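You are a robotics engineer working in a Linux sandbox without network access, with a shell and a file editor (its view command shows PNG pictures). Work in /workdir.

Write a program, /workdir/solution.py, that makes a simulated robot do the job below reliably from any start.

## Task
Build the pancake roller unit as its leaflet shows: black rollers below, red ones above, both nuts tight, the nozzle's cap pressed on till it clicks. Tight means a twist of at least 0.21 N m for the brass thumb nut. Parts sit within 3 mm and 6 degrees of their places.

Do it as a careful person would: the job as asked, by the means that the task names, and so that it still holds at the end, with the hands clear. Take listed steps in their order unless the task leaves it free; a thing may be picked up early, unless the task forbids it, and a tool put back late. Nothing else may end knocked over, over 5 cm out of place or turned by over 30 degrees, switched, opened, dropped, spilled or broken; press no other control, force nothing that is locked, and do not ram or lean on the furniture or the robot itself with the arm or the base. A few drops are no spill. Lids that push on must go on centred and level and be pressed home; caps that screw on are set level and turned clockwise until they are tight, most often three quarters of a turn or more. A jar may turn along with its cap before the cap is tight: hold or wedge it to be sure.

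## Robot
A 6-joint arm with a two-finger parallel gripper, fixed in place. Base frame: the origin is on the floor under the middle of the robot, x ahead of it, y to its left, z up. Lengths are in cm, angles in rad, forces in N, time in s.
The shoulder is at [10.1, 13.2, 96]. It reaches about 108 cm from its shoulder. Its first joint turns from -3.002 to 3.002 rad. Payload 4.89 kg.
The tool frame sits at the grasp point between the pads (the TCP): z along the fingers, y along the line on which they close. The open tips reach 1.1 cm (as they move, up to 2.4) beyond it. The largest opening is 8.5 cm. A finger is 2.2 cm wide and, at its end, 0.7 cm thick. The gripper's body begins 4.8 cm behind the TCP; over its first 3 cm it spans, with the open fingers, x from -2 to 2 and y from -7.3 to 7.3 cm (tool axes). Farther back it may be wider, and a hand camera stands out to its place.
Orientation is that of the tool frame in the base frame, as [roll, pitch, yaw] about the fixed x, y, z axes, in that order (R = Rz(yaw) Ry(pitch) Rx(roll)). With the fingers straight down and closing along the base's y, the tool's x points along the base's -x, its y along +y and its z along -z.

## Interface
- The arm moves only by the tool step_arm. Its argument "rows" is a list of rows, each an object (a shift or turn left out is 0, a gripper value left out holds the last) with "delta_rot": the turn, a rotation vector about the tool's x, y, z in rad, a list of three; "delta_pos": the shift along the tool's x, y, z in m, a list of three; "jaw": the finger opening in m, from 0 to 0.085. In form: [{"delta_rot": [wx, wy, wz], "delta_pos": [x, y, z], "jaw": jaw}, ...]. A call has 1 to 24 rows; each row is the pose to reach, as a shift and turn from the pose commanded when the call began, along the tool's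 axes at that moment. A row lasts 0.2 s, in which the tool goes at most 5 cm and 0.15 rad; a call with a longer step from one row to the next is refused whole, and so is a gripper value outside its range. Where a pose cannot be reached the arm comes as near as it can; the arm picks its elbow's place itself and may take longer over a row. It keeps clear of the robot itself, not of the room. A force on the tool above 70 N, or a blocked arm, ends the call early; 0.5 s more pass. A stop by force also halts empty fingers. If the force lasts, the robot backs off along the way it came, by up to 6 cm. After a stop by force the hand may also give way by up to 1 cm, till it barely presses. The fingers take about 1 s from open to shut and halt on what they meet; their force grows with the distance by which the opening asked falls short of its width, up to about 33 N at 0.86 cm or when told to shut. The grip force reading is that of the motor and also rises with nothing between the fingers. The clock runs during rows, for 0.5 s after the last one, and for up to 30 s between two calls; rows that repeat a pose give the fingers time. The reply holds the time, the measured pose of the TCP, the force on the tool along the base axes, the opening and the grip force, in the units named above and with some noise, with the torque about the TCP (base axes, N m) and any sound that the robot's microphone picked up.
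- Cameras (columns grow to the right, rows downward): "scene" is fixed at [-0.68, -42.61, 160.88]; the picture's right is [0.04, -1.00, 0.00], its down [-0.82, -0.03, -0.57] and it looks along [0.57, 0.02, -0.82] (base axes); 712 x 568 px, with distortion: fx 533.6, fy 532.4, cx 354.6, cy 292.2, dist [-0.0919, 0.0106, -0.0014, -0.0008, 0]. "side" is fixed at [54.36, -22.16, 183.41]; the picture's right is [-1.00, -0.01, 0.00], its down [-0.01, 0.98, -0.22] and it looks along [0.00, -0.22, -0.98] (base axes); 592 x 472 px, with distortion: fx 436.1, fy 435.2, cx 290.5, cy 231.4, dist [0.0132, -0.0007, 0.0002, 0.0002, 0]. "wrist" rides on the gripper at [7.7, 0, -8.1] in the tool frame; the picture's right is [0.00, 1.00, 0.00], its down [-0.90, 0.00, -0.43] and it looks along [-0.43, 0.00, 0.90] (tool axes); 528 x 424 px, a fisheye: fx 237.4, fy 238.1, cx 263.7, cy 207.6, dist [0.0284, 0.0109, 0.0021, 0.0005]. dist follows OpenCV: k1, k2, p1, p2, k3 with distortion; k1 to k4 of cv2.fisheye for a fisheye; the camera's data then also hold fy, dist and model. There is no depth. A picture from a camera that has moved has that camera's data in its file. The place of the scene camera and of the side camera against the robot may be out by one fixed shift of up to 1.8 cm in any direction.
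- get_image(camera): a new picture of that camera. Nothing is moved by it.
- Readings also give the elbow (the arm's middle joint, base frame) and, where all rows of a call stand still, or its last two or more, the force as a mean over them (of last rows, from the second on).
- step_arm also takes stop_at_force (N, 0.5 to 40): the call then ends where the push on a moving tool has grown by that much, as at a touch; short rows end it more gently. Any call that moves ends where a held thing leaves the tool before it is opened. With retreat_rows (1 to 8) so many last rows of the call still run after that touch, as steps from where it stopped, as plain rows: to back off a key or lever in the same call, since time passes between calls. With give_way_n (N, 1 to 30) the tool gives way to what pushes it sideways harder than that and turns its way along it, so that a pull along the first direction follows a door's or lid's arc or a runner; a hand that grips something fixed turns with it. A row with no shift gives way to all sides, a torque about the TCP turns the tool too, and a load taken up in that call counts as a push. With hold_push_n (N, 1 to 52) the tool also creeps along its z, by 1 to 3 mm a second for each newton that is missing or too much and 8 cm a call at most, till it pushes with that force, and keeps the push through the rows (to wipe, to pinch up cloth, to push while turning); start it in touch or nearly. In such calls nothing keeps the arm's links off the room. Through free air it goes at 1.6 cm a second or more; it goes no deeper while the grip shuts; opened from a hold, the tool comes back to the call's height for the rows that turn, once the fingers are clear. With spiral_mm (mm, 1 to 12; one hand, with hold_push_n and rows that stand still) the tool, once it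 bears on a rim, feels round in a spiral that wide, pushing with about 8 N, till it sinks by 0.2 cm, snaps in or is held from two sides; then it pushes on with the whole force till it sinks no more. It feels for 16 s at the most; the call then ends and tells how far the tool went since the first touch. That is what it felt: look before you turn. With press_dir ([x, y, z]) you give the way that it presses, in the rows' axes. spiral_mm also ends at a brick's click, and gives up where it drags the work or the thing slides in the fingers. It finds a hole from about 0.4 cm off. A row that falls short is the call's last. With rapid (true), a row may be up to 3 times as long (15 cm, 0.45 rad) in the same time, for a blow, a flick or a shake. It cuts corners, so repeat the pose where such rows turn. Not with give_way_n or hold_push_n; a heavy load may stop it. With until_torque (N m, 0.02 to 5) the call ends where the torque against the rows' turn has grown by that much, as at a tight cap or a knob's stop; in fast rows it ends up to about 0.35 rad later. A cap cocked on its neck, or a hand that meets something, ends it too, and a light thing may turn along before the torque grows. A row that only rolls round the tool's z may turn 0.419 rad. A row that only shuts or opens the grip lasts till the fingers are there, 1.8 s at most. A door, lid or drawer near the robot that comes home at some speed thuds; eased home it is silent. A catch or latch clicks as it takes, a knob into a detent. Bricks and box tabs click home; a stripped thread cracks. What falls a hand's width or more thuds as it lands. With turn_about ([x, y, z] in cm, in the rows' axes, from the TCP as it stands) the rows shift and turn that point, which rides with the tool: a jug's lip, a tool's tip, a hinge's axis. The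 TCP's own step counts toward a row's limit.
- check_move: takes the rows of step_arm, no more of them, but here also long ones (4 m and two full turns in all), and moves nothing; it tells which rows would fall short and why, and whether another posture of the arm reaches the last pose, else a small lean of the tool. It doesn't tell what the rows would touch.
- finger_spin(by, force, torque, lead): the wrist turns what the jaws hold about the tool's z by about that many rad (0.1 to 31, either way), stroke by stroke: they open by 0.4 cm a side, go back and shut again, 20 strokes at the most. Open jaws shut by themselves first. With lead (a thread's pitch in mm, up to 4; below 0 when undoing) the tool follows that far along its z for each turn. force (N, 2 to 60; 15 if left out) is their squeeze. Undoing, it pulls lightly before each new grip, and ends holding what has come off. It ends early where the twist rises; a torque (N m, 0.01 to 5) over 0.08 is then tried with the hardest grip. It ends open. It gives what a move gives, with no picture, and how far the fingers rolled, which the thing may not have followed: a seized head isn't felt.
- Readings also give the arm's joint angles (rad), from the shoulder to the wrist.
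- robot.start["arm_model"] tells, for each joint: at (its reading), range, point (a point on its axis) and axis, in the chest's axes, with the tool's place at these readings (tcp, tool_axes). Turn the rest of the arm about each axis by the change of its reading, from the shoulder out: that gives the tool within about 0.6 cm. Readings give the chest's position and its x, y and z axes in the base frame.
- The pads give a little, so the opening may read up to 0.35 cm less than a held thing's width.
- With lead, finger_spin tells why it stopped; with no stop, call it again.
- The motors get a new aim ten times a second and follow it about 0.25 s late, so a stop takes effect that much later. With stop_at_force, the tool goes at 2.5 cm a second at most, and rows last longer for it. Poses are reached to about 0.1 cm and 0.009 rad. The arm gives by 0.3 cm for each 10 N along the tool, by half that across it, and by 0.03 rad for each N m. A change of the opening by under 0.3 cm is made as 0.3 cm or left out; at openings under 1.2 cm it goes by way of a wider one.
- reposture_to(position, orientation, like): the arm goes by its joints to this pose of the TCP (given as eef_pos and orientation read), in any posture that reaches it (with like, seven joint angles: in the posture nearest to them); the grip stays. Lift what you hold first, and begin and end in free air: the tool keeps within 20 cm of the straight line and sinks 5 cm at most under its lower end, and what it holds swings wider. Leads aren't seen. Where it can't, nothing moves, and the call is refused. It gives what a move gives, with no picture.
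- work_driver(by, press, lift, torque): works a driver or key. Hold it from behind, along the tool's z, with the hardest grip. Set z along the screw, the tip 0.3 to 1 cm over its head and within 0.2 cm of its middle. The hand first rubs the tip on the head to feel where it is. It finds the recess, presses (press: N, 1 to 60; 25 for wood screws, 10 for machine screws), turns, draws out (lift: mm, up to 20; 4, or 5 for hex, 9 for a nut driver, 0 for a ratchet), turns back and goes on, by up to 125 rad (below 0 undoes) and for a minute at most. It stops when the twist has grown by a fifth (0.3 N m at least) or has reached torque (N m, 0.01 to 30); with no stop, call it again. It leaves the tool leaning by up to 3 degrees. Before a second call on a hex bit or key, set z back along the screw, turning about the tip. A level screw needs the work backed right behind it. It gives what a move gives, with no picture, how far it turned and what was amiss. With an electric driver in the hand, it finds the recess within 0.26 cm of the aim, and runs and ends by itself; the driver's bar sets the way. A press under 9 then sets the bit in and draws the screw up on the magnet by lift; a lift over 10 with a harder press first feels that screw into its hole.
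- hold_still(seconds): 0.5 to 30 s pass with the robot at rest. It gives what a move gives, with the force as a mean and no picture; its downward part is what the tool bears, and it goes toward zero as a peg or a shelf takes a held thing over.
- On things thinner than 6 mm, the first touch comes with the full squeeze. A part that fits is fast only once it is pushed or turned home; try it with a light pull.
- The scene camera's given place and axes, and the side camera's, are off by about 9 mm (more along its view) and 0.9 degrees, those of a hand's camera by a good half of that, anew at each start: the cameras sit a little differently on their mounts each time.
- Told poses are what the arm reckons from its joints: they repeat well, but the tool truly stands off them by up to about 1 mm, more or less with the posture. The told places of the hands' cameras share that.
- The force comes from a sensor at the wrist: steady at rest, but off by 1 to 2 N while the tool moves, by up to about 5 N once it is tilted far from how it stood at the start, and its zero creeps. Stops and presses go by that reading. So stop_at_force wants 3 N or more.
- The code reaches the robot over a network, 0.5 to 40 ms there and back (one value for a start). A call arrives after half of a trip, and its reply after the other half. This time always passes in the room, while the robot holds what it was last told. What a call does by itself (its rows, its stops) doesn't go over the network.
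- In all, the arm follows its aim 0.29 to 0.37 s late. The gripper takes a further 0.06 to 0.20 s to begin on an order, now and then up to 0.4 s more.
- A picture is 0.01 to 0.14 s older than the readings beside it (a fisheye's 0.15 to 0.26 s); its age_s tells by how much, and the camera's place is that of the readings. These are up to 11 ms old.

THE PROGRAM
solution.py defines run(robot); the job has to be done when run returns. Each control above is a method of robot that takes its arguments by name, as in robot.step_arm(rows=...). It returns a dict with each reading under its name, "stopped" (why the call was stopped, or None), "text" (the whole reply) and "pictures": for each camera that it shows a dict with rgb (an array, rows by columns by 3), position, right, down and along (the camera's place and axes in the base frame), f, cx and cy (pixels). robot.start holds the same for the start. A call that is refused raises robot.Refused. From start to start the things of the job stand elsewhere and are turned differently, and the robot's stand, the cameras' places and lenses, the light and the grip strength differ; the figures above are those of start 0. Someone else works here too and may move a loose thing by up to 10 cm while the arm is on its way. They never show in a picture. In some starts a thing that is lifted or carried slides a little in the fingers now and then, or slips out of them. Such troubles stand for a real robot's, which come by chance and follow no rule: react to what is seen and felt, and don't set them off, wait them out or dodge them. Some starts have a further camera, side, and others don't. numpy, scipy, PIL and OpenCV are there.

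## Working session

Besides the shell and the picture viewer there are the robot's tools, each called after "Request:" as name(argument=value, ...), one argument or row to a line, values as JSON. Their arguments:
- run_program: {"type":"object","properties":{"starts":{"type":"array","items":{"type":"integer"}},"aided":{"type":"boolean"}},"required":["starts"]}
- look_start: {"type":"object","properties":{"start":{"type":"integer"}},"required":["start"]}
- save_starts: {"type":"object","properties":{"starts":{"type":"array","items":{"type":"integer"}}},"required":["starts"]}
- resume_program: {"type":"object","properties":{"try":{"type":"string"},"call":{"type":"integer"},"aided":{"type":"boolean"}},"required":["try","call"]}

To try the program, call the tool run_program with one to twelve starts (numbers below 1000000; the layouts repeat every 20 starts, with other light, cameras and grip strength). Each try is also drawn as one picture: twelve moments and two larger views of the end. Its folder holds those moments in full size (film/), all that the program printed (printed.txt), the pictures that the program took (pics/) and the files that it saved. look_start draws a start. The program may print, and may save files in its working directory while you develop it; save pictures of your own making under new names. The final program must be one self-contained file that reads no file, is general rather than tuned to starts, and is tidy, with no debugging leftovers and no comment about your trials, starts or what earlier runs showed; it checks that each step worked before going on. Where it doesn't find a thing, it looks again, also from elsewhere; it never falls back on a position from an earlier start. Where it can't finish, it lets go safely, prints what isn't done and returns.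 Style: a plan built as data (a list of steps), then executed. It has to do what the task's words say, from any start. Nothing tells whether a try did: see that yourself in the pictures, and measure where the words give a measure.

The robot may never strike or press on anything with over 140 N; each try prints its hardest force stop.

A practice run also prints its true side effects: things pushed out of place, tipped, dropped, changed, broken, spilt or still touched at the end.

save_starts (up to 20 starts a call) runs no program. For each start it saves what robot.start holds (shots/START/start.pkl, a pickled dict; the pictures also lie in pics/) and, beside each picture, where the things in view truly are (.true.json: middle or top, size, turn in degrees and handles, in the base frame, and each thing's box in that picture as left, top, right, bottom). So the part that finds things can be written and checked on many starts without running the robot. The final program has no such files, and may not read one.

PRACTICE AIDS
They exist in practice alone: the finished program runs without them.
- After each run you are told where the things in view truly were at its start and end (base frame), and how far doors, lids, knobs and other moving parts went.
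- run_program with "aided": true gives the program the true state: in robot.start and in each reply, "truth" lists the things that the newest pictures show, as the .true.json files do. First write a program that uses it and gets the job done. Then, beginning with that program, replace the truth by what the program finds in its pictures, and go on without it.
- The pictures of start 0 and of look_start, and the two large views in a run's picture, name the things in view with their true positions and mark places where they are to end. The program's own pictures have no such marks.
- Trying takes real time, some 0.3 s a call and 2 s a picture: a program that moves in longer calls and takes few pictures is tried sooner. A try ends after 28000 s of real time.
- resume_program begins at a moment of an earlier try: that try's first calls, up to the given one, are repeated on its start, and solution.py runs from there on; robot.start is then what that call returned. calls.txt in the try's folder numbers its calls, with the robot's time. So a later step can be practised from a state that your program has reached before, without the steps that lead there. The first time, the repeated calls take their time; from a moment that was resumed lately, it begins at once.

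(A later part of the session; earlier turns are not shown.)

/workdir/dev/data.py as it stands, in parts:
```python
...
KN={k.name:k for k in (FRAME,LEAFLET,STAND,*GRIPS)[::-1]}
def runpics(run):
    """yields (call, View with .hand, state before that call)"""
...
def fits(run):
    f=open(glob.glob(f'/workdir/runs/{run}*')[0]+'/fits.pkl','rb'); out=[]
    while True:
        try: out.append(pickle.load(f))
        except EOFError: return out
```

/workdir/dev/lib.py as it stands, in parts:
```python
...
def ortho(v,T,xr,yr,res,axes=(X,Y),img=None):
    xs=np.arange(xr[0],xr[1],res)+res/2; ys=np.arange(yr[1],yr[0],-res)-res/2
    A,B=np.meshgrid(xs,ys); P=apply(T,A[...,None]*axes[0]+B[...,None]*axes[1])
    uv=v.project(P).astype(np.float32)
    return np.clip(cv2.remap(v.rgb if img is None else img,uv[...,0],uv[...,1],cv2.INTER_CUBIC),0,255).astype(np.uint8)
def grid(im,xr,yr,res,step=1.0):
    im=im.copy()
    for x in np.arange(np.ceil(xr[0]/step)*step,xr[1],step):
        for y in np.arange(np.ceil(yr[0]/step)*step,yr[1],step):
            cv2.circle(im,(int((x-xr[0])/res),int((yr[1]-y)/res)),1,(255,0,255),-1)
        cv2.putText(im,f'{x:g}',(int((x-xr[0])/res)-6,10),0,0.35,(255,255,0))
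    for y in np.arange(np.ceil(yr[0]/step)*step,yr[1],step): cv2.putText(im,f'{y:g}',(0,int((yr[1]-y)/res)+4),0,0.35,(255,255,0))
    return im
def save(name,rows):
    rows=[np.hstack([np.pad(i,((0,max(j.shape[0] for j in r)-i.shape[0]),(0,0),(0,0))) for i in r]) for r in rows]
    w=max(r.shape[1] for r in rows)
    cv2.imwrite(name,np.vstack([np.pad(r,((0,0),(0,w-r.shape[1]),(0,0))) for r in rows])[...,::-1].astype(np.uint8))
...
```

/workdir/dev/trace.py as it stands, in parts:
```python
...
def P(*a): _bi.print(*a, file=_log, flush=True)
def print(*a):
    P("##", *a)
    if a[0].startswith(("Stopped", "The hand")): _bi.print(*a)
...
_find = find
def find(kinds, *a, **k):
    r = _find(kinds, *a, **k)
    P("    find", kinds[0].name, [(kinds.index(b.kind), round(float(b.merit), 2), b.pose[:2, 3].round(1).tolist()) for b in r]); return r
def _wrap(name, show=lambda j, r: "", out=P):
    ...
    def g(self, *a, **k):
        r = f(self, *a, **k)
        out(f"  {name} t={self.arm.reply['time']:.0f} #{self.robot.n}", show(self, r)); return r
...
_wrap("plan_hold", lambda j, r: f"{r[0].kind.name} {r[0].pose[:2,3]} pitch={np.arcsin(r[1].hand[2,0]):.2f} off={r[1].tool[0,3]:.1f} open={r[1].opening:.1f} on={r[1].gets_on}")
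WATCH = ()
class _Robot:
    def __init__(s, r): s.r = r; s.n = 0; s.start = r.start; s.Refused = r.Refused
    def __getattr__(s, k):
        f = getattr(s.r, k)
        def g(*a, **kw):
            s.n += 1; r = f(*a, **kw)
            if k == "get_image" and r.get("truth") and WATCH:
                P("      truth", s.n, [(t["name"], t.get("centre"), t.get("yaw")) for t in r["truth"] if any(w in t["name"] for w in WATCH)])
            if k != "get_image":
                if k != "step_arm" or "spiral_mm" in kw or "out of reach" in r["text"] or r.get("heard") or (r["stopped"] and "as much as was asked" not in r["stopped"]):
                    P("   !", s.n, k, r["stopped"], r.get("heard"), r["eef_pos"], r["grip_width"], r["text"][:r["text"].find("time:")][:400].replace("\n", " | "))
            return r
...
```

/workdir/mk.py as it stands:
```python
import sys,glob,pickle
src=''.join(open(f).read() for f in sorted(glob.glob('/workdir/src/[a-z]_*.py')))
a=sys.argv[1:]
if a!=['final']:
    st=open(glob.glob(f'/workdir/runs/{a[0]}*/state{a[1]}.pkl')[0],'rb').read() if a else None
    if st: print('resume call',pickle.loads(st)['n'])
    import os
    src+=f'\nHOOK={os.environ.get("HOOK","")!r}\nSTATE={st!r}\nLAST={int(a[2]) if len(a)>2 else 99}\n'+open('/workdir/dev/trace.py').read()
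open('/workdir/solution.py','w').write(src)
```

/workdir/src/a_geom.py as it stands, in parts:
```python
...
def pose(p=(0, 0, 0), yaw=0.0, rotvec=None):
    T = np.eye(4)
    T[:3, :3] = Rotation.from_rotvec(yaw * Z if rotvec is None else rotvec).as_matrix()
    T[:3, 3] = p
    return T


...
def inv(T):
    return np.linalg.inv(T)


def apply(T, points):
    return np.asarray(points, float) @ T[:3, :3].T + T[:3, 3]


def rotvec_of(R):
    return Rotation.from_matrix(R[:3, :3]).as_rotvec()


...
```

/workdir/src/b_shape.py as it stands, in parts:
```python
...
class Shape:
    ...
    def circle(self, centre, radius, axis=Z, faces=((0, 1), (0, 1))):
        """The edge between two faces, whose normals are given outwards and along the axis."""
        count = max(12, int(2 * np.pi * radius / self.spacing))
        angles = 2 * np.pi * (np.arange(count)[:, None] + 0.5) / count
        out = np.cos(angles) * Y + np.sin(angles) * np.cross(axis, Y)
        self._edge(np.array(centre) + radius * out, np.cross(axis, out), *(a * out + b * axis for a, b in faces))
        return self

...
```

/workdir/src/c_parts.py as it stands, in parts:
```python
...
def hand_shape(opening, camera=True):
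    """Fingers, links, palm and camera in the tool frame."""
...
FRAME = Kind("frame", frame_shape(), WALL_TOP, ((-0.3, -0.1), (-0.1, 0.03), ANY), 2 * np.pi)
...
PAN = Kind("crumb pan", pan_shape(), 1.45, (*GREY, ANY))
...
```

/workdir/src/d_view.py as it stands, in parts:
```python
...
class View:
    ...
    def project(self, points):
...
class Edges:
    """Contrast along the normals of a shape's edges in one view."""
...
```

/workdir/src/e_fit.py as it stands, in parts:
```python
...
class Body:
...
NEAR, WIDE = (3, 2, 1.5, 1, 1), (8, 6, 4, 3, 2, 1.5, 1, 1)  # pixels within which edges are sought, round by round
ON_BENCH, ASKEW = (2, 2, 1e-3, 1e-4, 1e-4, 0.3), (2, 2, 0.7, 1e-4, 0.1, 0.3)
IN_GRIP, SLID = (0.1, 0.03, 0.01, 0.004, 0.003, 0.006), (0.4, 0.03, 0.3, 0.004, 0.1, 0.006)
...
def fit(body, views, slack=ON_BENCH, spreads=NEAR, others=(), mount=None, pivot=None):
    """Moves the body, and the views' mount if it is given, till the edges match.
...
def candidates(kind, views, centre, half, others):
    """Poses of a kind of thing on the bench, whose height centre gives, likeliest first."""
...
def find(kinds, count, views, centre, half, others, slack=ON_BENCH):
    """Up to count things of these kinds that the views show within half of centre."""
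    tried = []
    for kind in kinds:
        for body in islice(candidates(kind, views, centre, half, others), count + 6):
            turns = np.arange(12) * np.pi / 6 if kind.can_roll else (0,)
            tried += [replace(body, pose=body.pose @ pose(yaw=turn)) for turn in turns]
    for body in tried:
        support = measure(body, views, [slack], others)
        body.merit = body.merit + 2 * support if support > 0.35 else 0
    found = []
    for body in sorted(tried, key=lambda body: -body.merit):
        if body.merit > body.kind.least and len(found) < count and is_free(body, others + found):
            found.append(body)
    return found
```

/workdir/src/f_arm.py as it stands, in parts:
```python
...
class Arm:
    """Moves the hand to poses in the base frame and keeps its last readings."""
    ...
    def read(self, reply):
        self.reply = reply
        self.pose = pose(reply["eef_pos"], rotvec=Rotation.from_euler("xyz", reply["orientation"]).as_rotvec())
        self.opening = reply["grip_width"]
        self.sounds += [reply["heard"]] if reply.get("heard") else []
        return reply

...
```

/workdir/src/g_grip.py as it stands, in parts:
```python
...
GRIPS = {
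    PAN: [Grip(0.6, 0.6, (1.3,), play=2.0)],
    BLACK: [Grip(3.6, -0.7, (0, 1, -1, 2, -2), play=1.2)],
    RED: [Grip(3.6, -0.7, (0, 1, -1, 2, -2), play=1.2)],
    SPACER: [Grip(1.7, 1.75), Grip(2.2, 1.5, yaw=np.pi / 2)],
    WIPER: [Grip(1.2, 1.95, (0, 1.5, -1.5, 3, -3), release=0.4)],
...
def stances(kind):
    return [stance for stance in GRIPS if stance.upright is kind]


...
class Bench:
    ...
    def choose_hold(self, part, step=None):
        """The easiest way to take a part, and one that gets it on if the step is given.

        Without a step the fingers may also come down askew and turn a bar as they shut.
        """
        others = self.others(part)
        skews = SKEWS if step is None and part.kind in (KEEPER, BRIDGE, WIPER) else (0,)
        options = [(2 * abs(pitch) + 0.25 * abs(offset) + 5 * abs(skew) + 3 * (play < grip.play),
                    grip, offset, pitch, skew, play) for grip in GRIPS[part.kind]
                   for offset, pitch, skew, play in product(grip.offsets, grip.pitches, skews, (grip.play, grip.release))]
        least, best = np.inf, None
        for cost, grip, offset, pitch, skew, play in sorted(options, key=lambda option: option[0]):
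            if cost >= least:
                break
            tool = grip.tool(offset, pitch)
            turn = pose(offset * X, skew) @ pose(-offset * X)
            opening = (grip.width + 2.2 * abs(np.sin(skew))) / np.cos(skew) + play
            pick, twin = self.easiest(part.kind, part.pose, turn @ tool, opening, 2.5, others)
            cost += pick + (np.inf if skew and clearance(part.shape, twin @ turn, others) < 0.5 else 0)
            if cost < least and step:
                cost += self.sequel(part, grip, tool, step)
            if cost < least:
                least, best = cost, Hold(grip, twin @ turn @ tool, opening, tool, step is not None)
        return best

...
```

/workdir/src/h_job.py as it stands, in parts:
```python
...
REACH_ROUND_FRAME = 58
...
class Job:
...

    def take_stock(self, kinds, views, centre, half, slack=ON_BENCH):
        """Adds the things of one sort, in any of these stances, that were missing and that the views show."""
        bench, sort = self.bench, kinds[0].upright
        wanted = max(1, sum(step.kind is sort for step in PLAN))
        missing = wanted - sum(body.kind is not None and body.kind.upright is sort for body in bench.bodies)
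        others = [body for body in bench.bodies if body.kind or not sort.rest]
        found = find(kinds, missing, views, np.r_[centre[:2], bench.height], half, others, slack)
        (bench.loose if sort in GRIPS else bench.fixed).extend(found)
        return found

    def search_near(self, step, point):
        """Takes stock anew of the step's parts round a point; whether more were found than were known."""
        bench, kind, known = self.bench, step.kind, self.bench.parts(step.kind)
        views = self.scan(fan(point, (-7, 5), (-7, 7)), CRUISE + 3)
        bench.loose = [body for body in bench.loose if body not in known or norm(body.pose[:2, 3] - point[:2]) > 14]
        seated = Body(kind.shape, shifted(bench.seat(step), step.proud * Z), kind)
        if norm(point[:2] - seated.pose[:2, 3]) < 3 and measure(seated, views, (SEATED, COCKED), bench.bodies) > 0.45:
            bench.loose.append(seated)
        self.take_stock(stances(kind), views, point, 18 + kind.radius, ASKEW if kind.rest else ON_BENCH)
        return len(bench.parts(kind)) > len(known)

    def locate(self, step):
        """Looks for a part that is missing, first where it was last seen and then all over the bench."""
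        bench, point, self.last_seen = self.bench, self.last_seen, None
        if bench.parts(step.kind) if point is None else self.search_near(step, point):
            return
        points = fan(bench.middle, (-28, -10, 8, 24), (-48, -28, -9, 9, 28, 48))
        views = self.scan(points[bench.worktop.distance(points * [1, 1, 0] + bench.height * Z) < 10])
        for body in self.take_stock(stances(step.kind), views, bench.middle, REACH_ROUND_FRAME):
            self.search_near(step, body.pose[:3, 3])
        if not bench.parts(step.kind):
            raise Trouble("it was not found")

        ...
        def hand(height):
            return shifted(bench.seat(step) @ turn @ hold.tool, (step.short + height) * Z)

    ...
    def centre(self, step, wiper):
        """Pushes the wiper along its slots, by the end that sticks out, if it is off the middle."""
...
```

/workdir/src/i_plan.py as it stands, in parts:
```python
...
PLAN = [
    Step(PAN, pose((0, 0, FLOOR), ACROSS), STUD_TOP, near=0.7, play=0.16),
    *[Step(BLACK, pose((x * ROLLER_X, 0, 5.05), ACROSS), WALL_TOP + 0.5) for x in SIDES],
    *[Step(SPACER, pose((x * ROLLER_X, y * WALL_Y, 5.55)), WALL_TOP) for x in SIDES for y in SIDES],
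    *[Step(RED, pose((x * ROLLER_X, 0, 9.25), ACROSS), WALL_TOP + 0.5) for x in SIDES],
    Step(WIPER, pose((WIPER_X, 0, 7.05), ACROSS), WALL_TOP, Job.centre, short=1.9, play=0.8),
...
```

```bash
cd /workdir/dev && cat > z5.py <<'EOF'
from data import *
import sys
# z5.py RUN call x0 y0 x1 y1 zoom [call ...]: raw and overlaid crops
run=sys.argv[1]; P={c:v for c,v,s in runpics(run)}; F=fits(run); rows=[]; a=list(map(int,sys.argv[2:]))
for i in range(0,len(a),6):
    c,x0,y0,x1,y1,k=a[i:i+6]; v=P[c]
    im=cv2.resize(v.rgb[y0:y1,x0:x1],None,fx=k,fy=k,interpolation=cv2.INTER_CUBIC).clip(0,255).astype(np.uint8)
    for f in [f for f in F if f['call']==c and f['kind']]:
        v.blockers=[(hand_shape(round(f['opening'],1),False),f['hand'],.1)]
        hide=[(FRAME.shape,g['T'],.03) for g in F if g['call']==c and not g['kind']]
        e=Edges(v,KN[f['kind']].shape,f['T'],2,hide)
        for p in v.project(e.points): cv2.circle(im,tuple((((p-[x0,y0]+.5)*k-.5)*16).astype(int)),18,(255,0,255),-1,cv2.LINE_AA,4)
    rows.append([im])
save('/tmp/a.png',rows)
EOF
python3 z5.py 022 55 80 160 450 345 3 67 120 130 410 280 4
```

```text
(no output)
```

View /tmp/a.png

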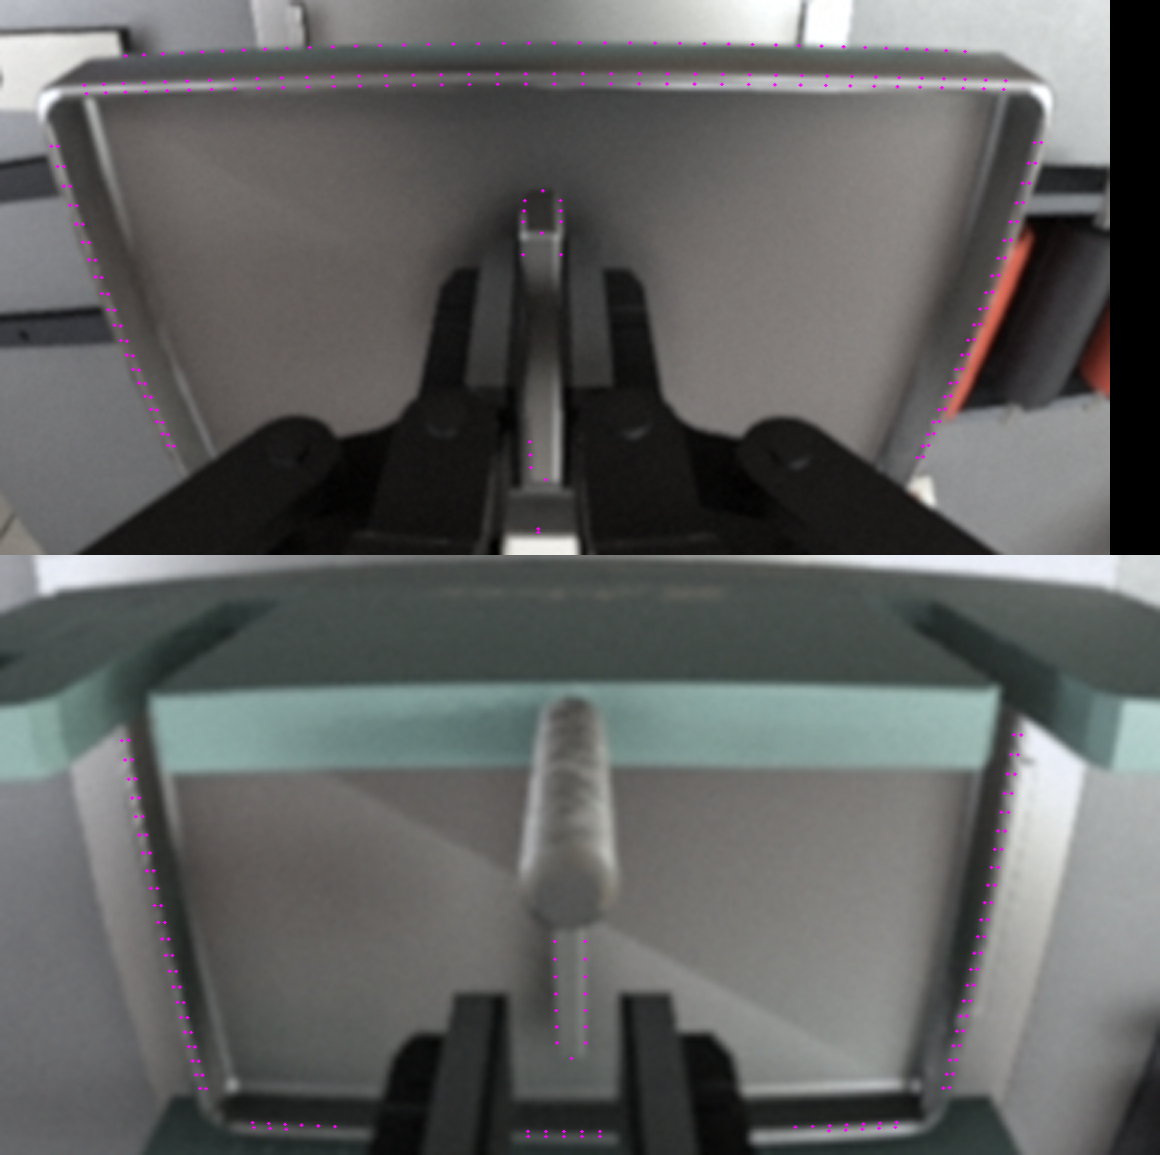

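```bash
cd /workdir/dev && cat > z6.py <<'EOF'
from data import *
R=[(c,v,s) for c,v,s in runpics('022') if 30<c<=42]; s=R[0][2]; T=s['fixed'][0][1]; rows=[]
for z in (1.6,):
  for x0 in (-11.2,7.2):
    row=[]
    for c,v,_ in R[:4]:
        xr,yr=(x0,x0+4),(-4,4)
        row.append(grid(ortho(v,T@pose((0,0,z)),xr,yr,.02),xr,yr,.02))
    rows.append(row)
save('/tmp/a.png',[rows[0]+rows[1]])
print([(c,apply(inv(T),v.eye).round(1).tolist()) for c,v,_ in R[:4]])
EOF
python3 z6.py
```

```text
[(42, [-14.7, -5.9, 20.0]), (38, [-1.2, 4.8, 26.8]), (36, [-4.4, -0.8, 26.8]), (34, [1.1, -4.0, 26.8])]
```

View /tmp/a.png

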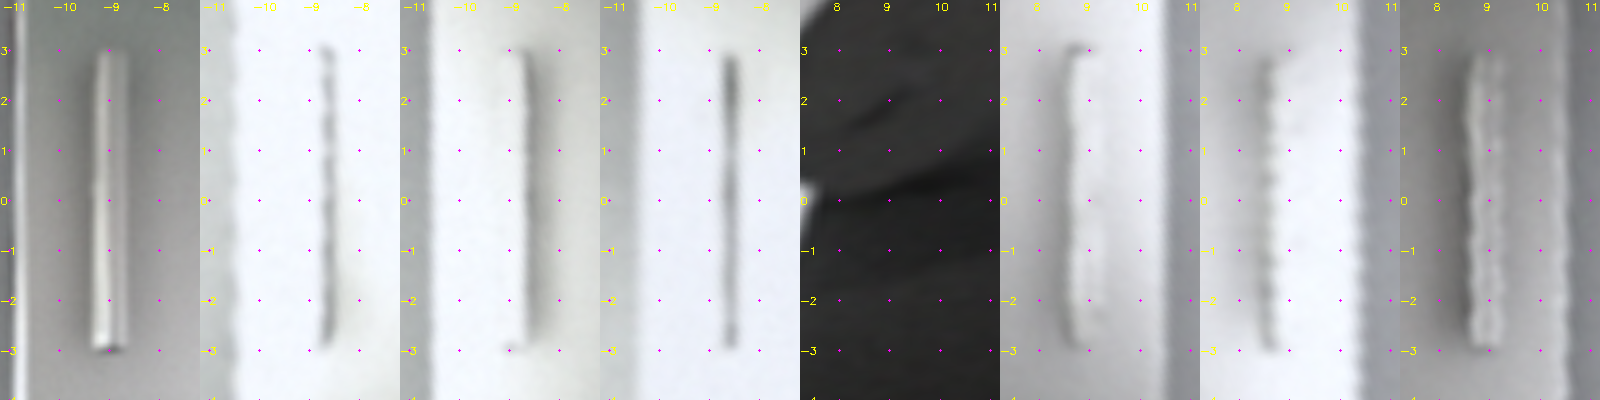

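```bash
cd /workdir/dev && export OMP_NUM_THREADS=1 && cat > d9.py <<'EOF'
from data import *
np.set_printoptions(suppress=True,precision=2)
P={c:v for c,v,s in runpics('022')}; F=fits('022'); fr=[f for f in F if f['call']==55 and not f['kind']][0]['T']; h=[f for f in F if f['call']==55 and f['kind']][0]
tool=inv(h['T'])@h['hand']; print('tool in pan',tool[:3,3], 'frame',fr[:3,3])
off=inv(P[55].hand)@h['hand']
for c in (55,58,60,62,64,67):
    v=P[c]; hand=v.hand@off; v.blockers=[(hand_shape(.6,False),hand,.1),(PAN.shape,hand@inv(tool),.2)]
    b=Body(FRAME.shape,fr); s=fit(b,[v],(.3,.3,.02,1e-4,1e-4,.02))
    print(c,(inv(fr)@hand@inv(tool))[:3,3],np.degrees(rotvec_of(inv(fr)@hand@inv(tool))).round(1),'frame seen',round(s,2),(inv(fr)@b.pose)[:3,3])
EOF
python3 d9.py
```

```text
tool in pan [1.27 0.01 3.01] frame [ 53.84 -41.03  74.01]
55 [ 0.08  0.08 13.78] [  0.   -0.2 -90.1] frame seen 0.75 [ 0.  0. -0.]
58 [0.16 0.04 8.89] [ -0.   -0.2 -90.1] frame seen 0.76 [-0.01 -0.   -0.01]
60 [0.11 0.02 4.89] [  0.   -0.2 -90.1] frame seen 0.76 [-0.04  0.03 -0.  ]
62 [0.11 0.08 2.41] [  0.   -0.2 -90.1] frame seen 0.75 [-0.06  0.05  0.01]
64 [0.11 0.02 1.01] [  0.   -0.1 -90.1] frame seen 0.66 [-0.01  0.01  0.02]
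67 [0.13 0.01 7.42] [ -0.   -0.2 -90.1] frame seen 0.7 [-0.02 -0.   -0.01]
```

```bash
cd /workdir && python3 - <<'EOF'
def edit(p):
    global s,path
    path=p; s=open(p).read()
def done(): open(path,'w').write(s)
def cut(a,b,new):
    global s
    i=s.index(a); j=s.index(b,i); s=s[:i]+new+s[j:]
def rep(a,b):
    global s
    assert a in s,a; s=s.replace(a,b)
edit('src/e_fit.py')
rep("(2, 2, 0.7, 1e-4, 0.1, 0.3)","(2, 2, 0.7, 0.05, 0.15, 0.3)")
cut('def find(','    for body in tried:','''def find(kinds, count, views, centre, half, others, slack=ON_BENCH, lifts=(0,)):
    """Up to count things of these kinds that the views show within half of centre, and at these heights."""
    tried = []
    for kind, lift in product(kinds, lifts):
        for body in islice(candidates(kind, views, centre + lift * Z, half, others), count + (2 if lift else 6)):
            turns = np.arange(12) * np.pi / 6 if kind.can_roll else (0,)
            tried += [replace(body, pose=body.pose @ pose(yaw=turn)) for turn in turns]
''')
done()
edit('src/h_job.py')
cut('    def take_stock(','    def search_near(','''    def take_stock(self, kinds, views, centre, half, *stance):
        """Adds the things of one sort, in any of these stances, that were missing and that the views show."""
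        bench, sort = self.bench, kinds[0].upright
        wanted = max(1, sum(step.kind is sort for step in PLAN))
        missing = wanted - sum(body.kind is not None and body.kind.upright is sort for body in bench.bodies)
        if missing <= 0:
            return []
        others = [body for body in bench.bodies if body.kind or not sort.rest]
        found = find(kinds, missing, views, np.r_[centre[:2], bench.height], half, others, *stance)
        (bench.loose if sort in GRIPS else bench.fixed).extend(found)
        return found

    def find_strays(self, kind, views, centre, half):
        """Takes stock of parts that may have fallen over, on the bench and failing that on other things."""
        return (self.take_stock(stances(kind), views, centre, half, ASKEW if kind.rest else ON_BENCH)
                + self.take_stock(stances(kind), views, centre, half, ASKEW, (0.7, 1.5, 2.6)))

''')
rep("        self.take_stock(stances(kind), views, point, 18 + kind.radius, ASKEW if kind.rest else ON_BENCH)\n","        self.find_strays(kind, views, point, 18 + kind.radius)\n")
rep("self.take_stock(stances(step.kind), views, bench.middle, REACH_ROUND_FRAME)","self.find_strays(step.kind, views, bench.middle, REACH_ROUND_FRAME)")
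rep("views, centre, half, *stance):","views, centre, half, slack=ON_BENCH, lifts=(0,)):")
rep("half, others, *stance)","half, others, slack, lifts)")
done()
edit('src/g_grip.py')
rep("""                    grip, offset, pitch, skew, play) for grip in GRIPS[part.kind]
                   for offset, pitch, skew, play in product(grip.offsets, grip.pitches, skews, (grip.play, grip.release))]
""","""                    grip, offset, pitch, skew, play)
                   for grip in GRIPS[part.kind] for play in (grip.play, grip.release)
                   for offset, pitch, skew in product(grip.offsets, grip.pitches, skews)]
""")
done()
edit('dev/trace.py')
rep("WATCH = ()\n","""WATCH = ()
_follow = Arm.follow; _errs = open("errs.pkl", "wb")
def _f(self, path, jaw=None, rest=0, **o):
    r = _follow(self, path, jaw, rest, **o)
    _pk.dump(dict(n=self.robot.n, ok=r, rest=rest, rows=len(path), aim=self.aim, pose=self.pose, why=self.reply["stopped"], F=self.reply["force"]), _errs); _errs.flush()
    return r
Arm.follow = _f
""")
rep("[(kinds.index(b.kind), round(float(b.merit), 2), b.pose[:2, 3].round(1).tolist()) for b in r]","[(kinds.index(b.kind), round(float(b.merit), 2), b.pose[:3, 3].round(1).tolist()) for b in r]")
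done()
EOF
HOOK="drop_test((9,), 1, roll=.6); wiper_off(.45); del PLAN[12:]" python3 mk.py 020_start31 2 | tail -1
```

```text
resume call 144
```

```bash
cd /workdir && ls && wc -l src/*.py && ls runs | tail -30 && cat mk.py
```

```text
dev
mk.py
pics
runs
shots
solution.py
src
start0
t1.py
   69 src/a_geom.py
  143 src/b_shape.py
  202 src/c_parts.py
  137 src/d_view.py
  156 src/e_fit.py
  140 src/f_arm.py
  221 src/g_grip.py
  452 src/h_job.py
   50 src/i_plan.py
 1570 total
008_start0
009_start0
010_start0
011_start0
012_start0
013_start0
014_start1
014_start2
014_start3
014_start4
015_start1
016_start4
017_start15
017_start19
017_start2
017_start3
017_start6
017_start9
018_start20
018_start25
019_start21
019_start27
019_start28
019_start30
020_start21
020_start31
020_start32
020_start33
021_start21
022_start21
import sys,glob,pickle
src=''.join(open(f).read() for f in sorted(glob.glob('/workdir/src/[a-z]_*.py')))
a=sys.argv[1:]
if a!=['final']:
    st=open(glob.glob(f'/workdir/runs/{a[0]}*/state{a[1]}.pkl')[0],'rb').read() if a else None
    if st: print('resume call',pickle.loads(st)['n'])
    import os
    src+=f'\nHOOK={os.environ.get("HOOK","")!r}\nSTATE={st!r}\nLAST={int(a[2]) if len(a)>2 else 99}\n'+open('/workdir/dev/trace.py').read()
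open('/workdir/solution.py','w').write(src)
```

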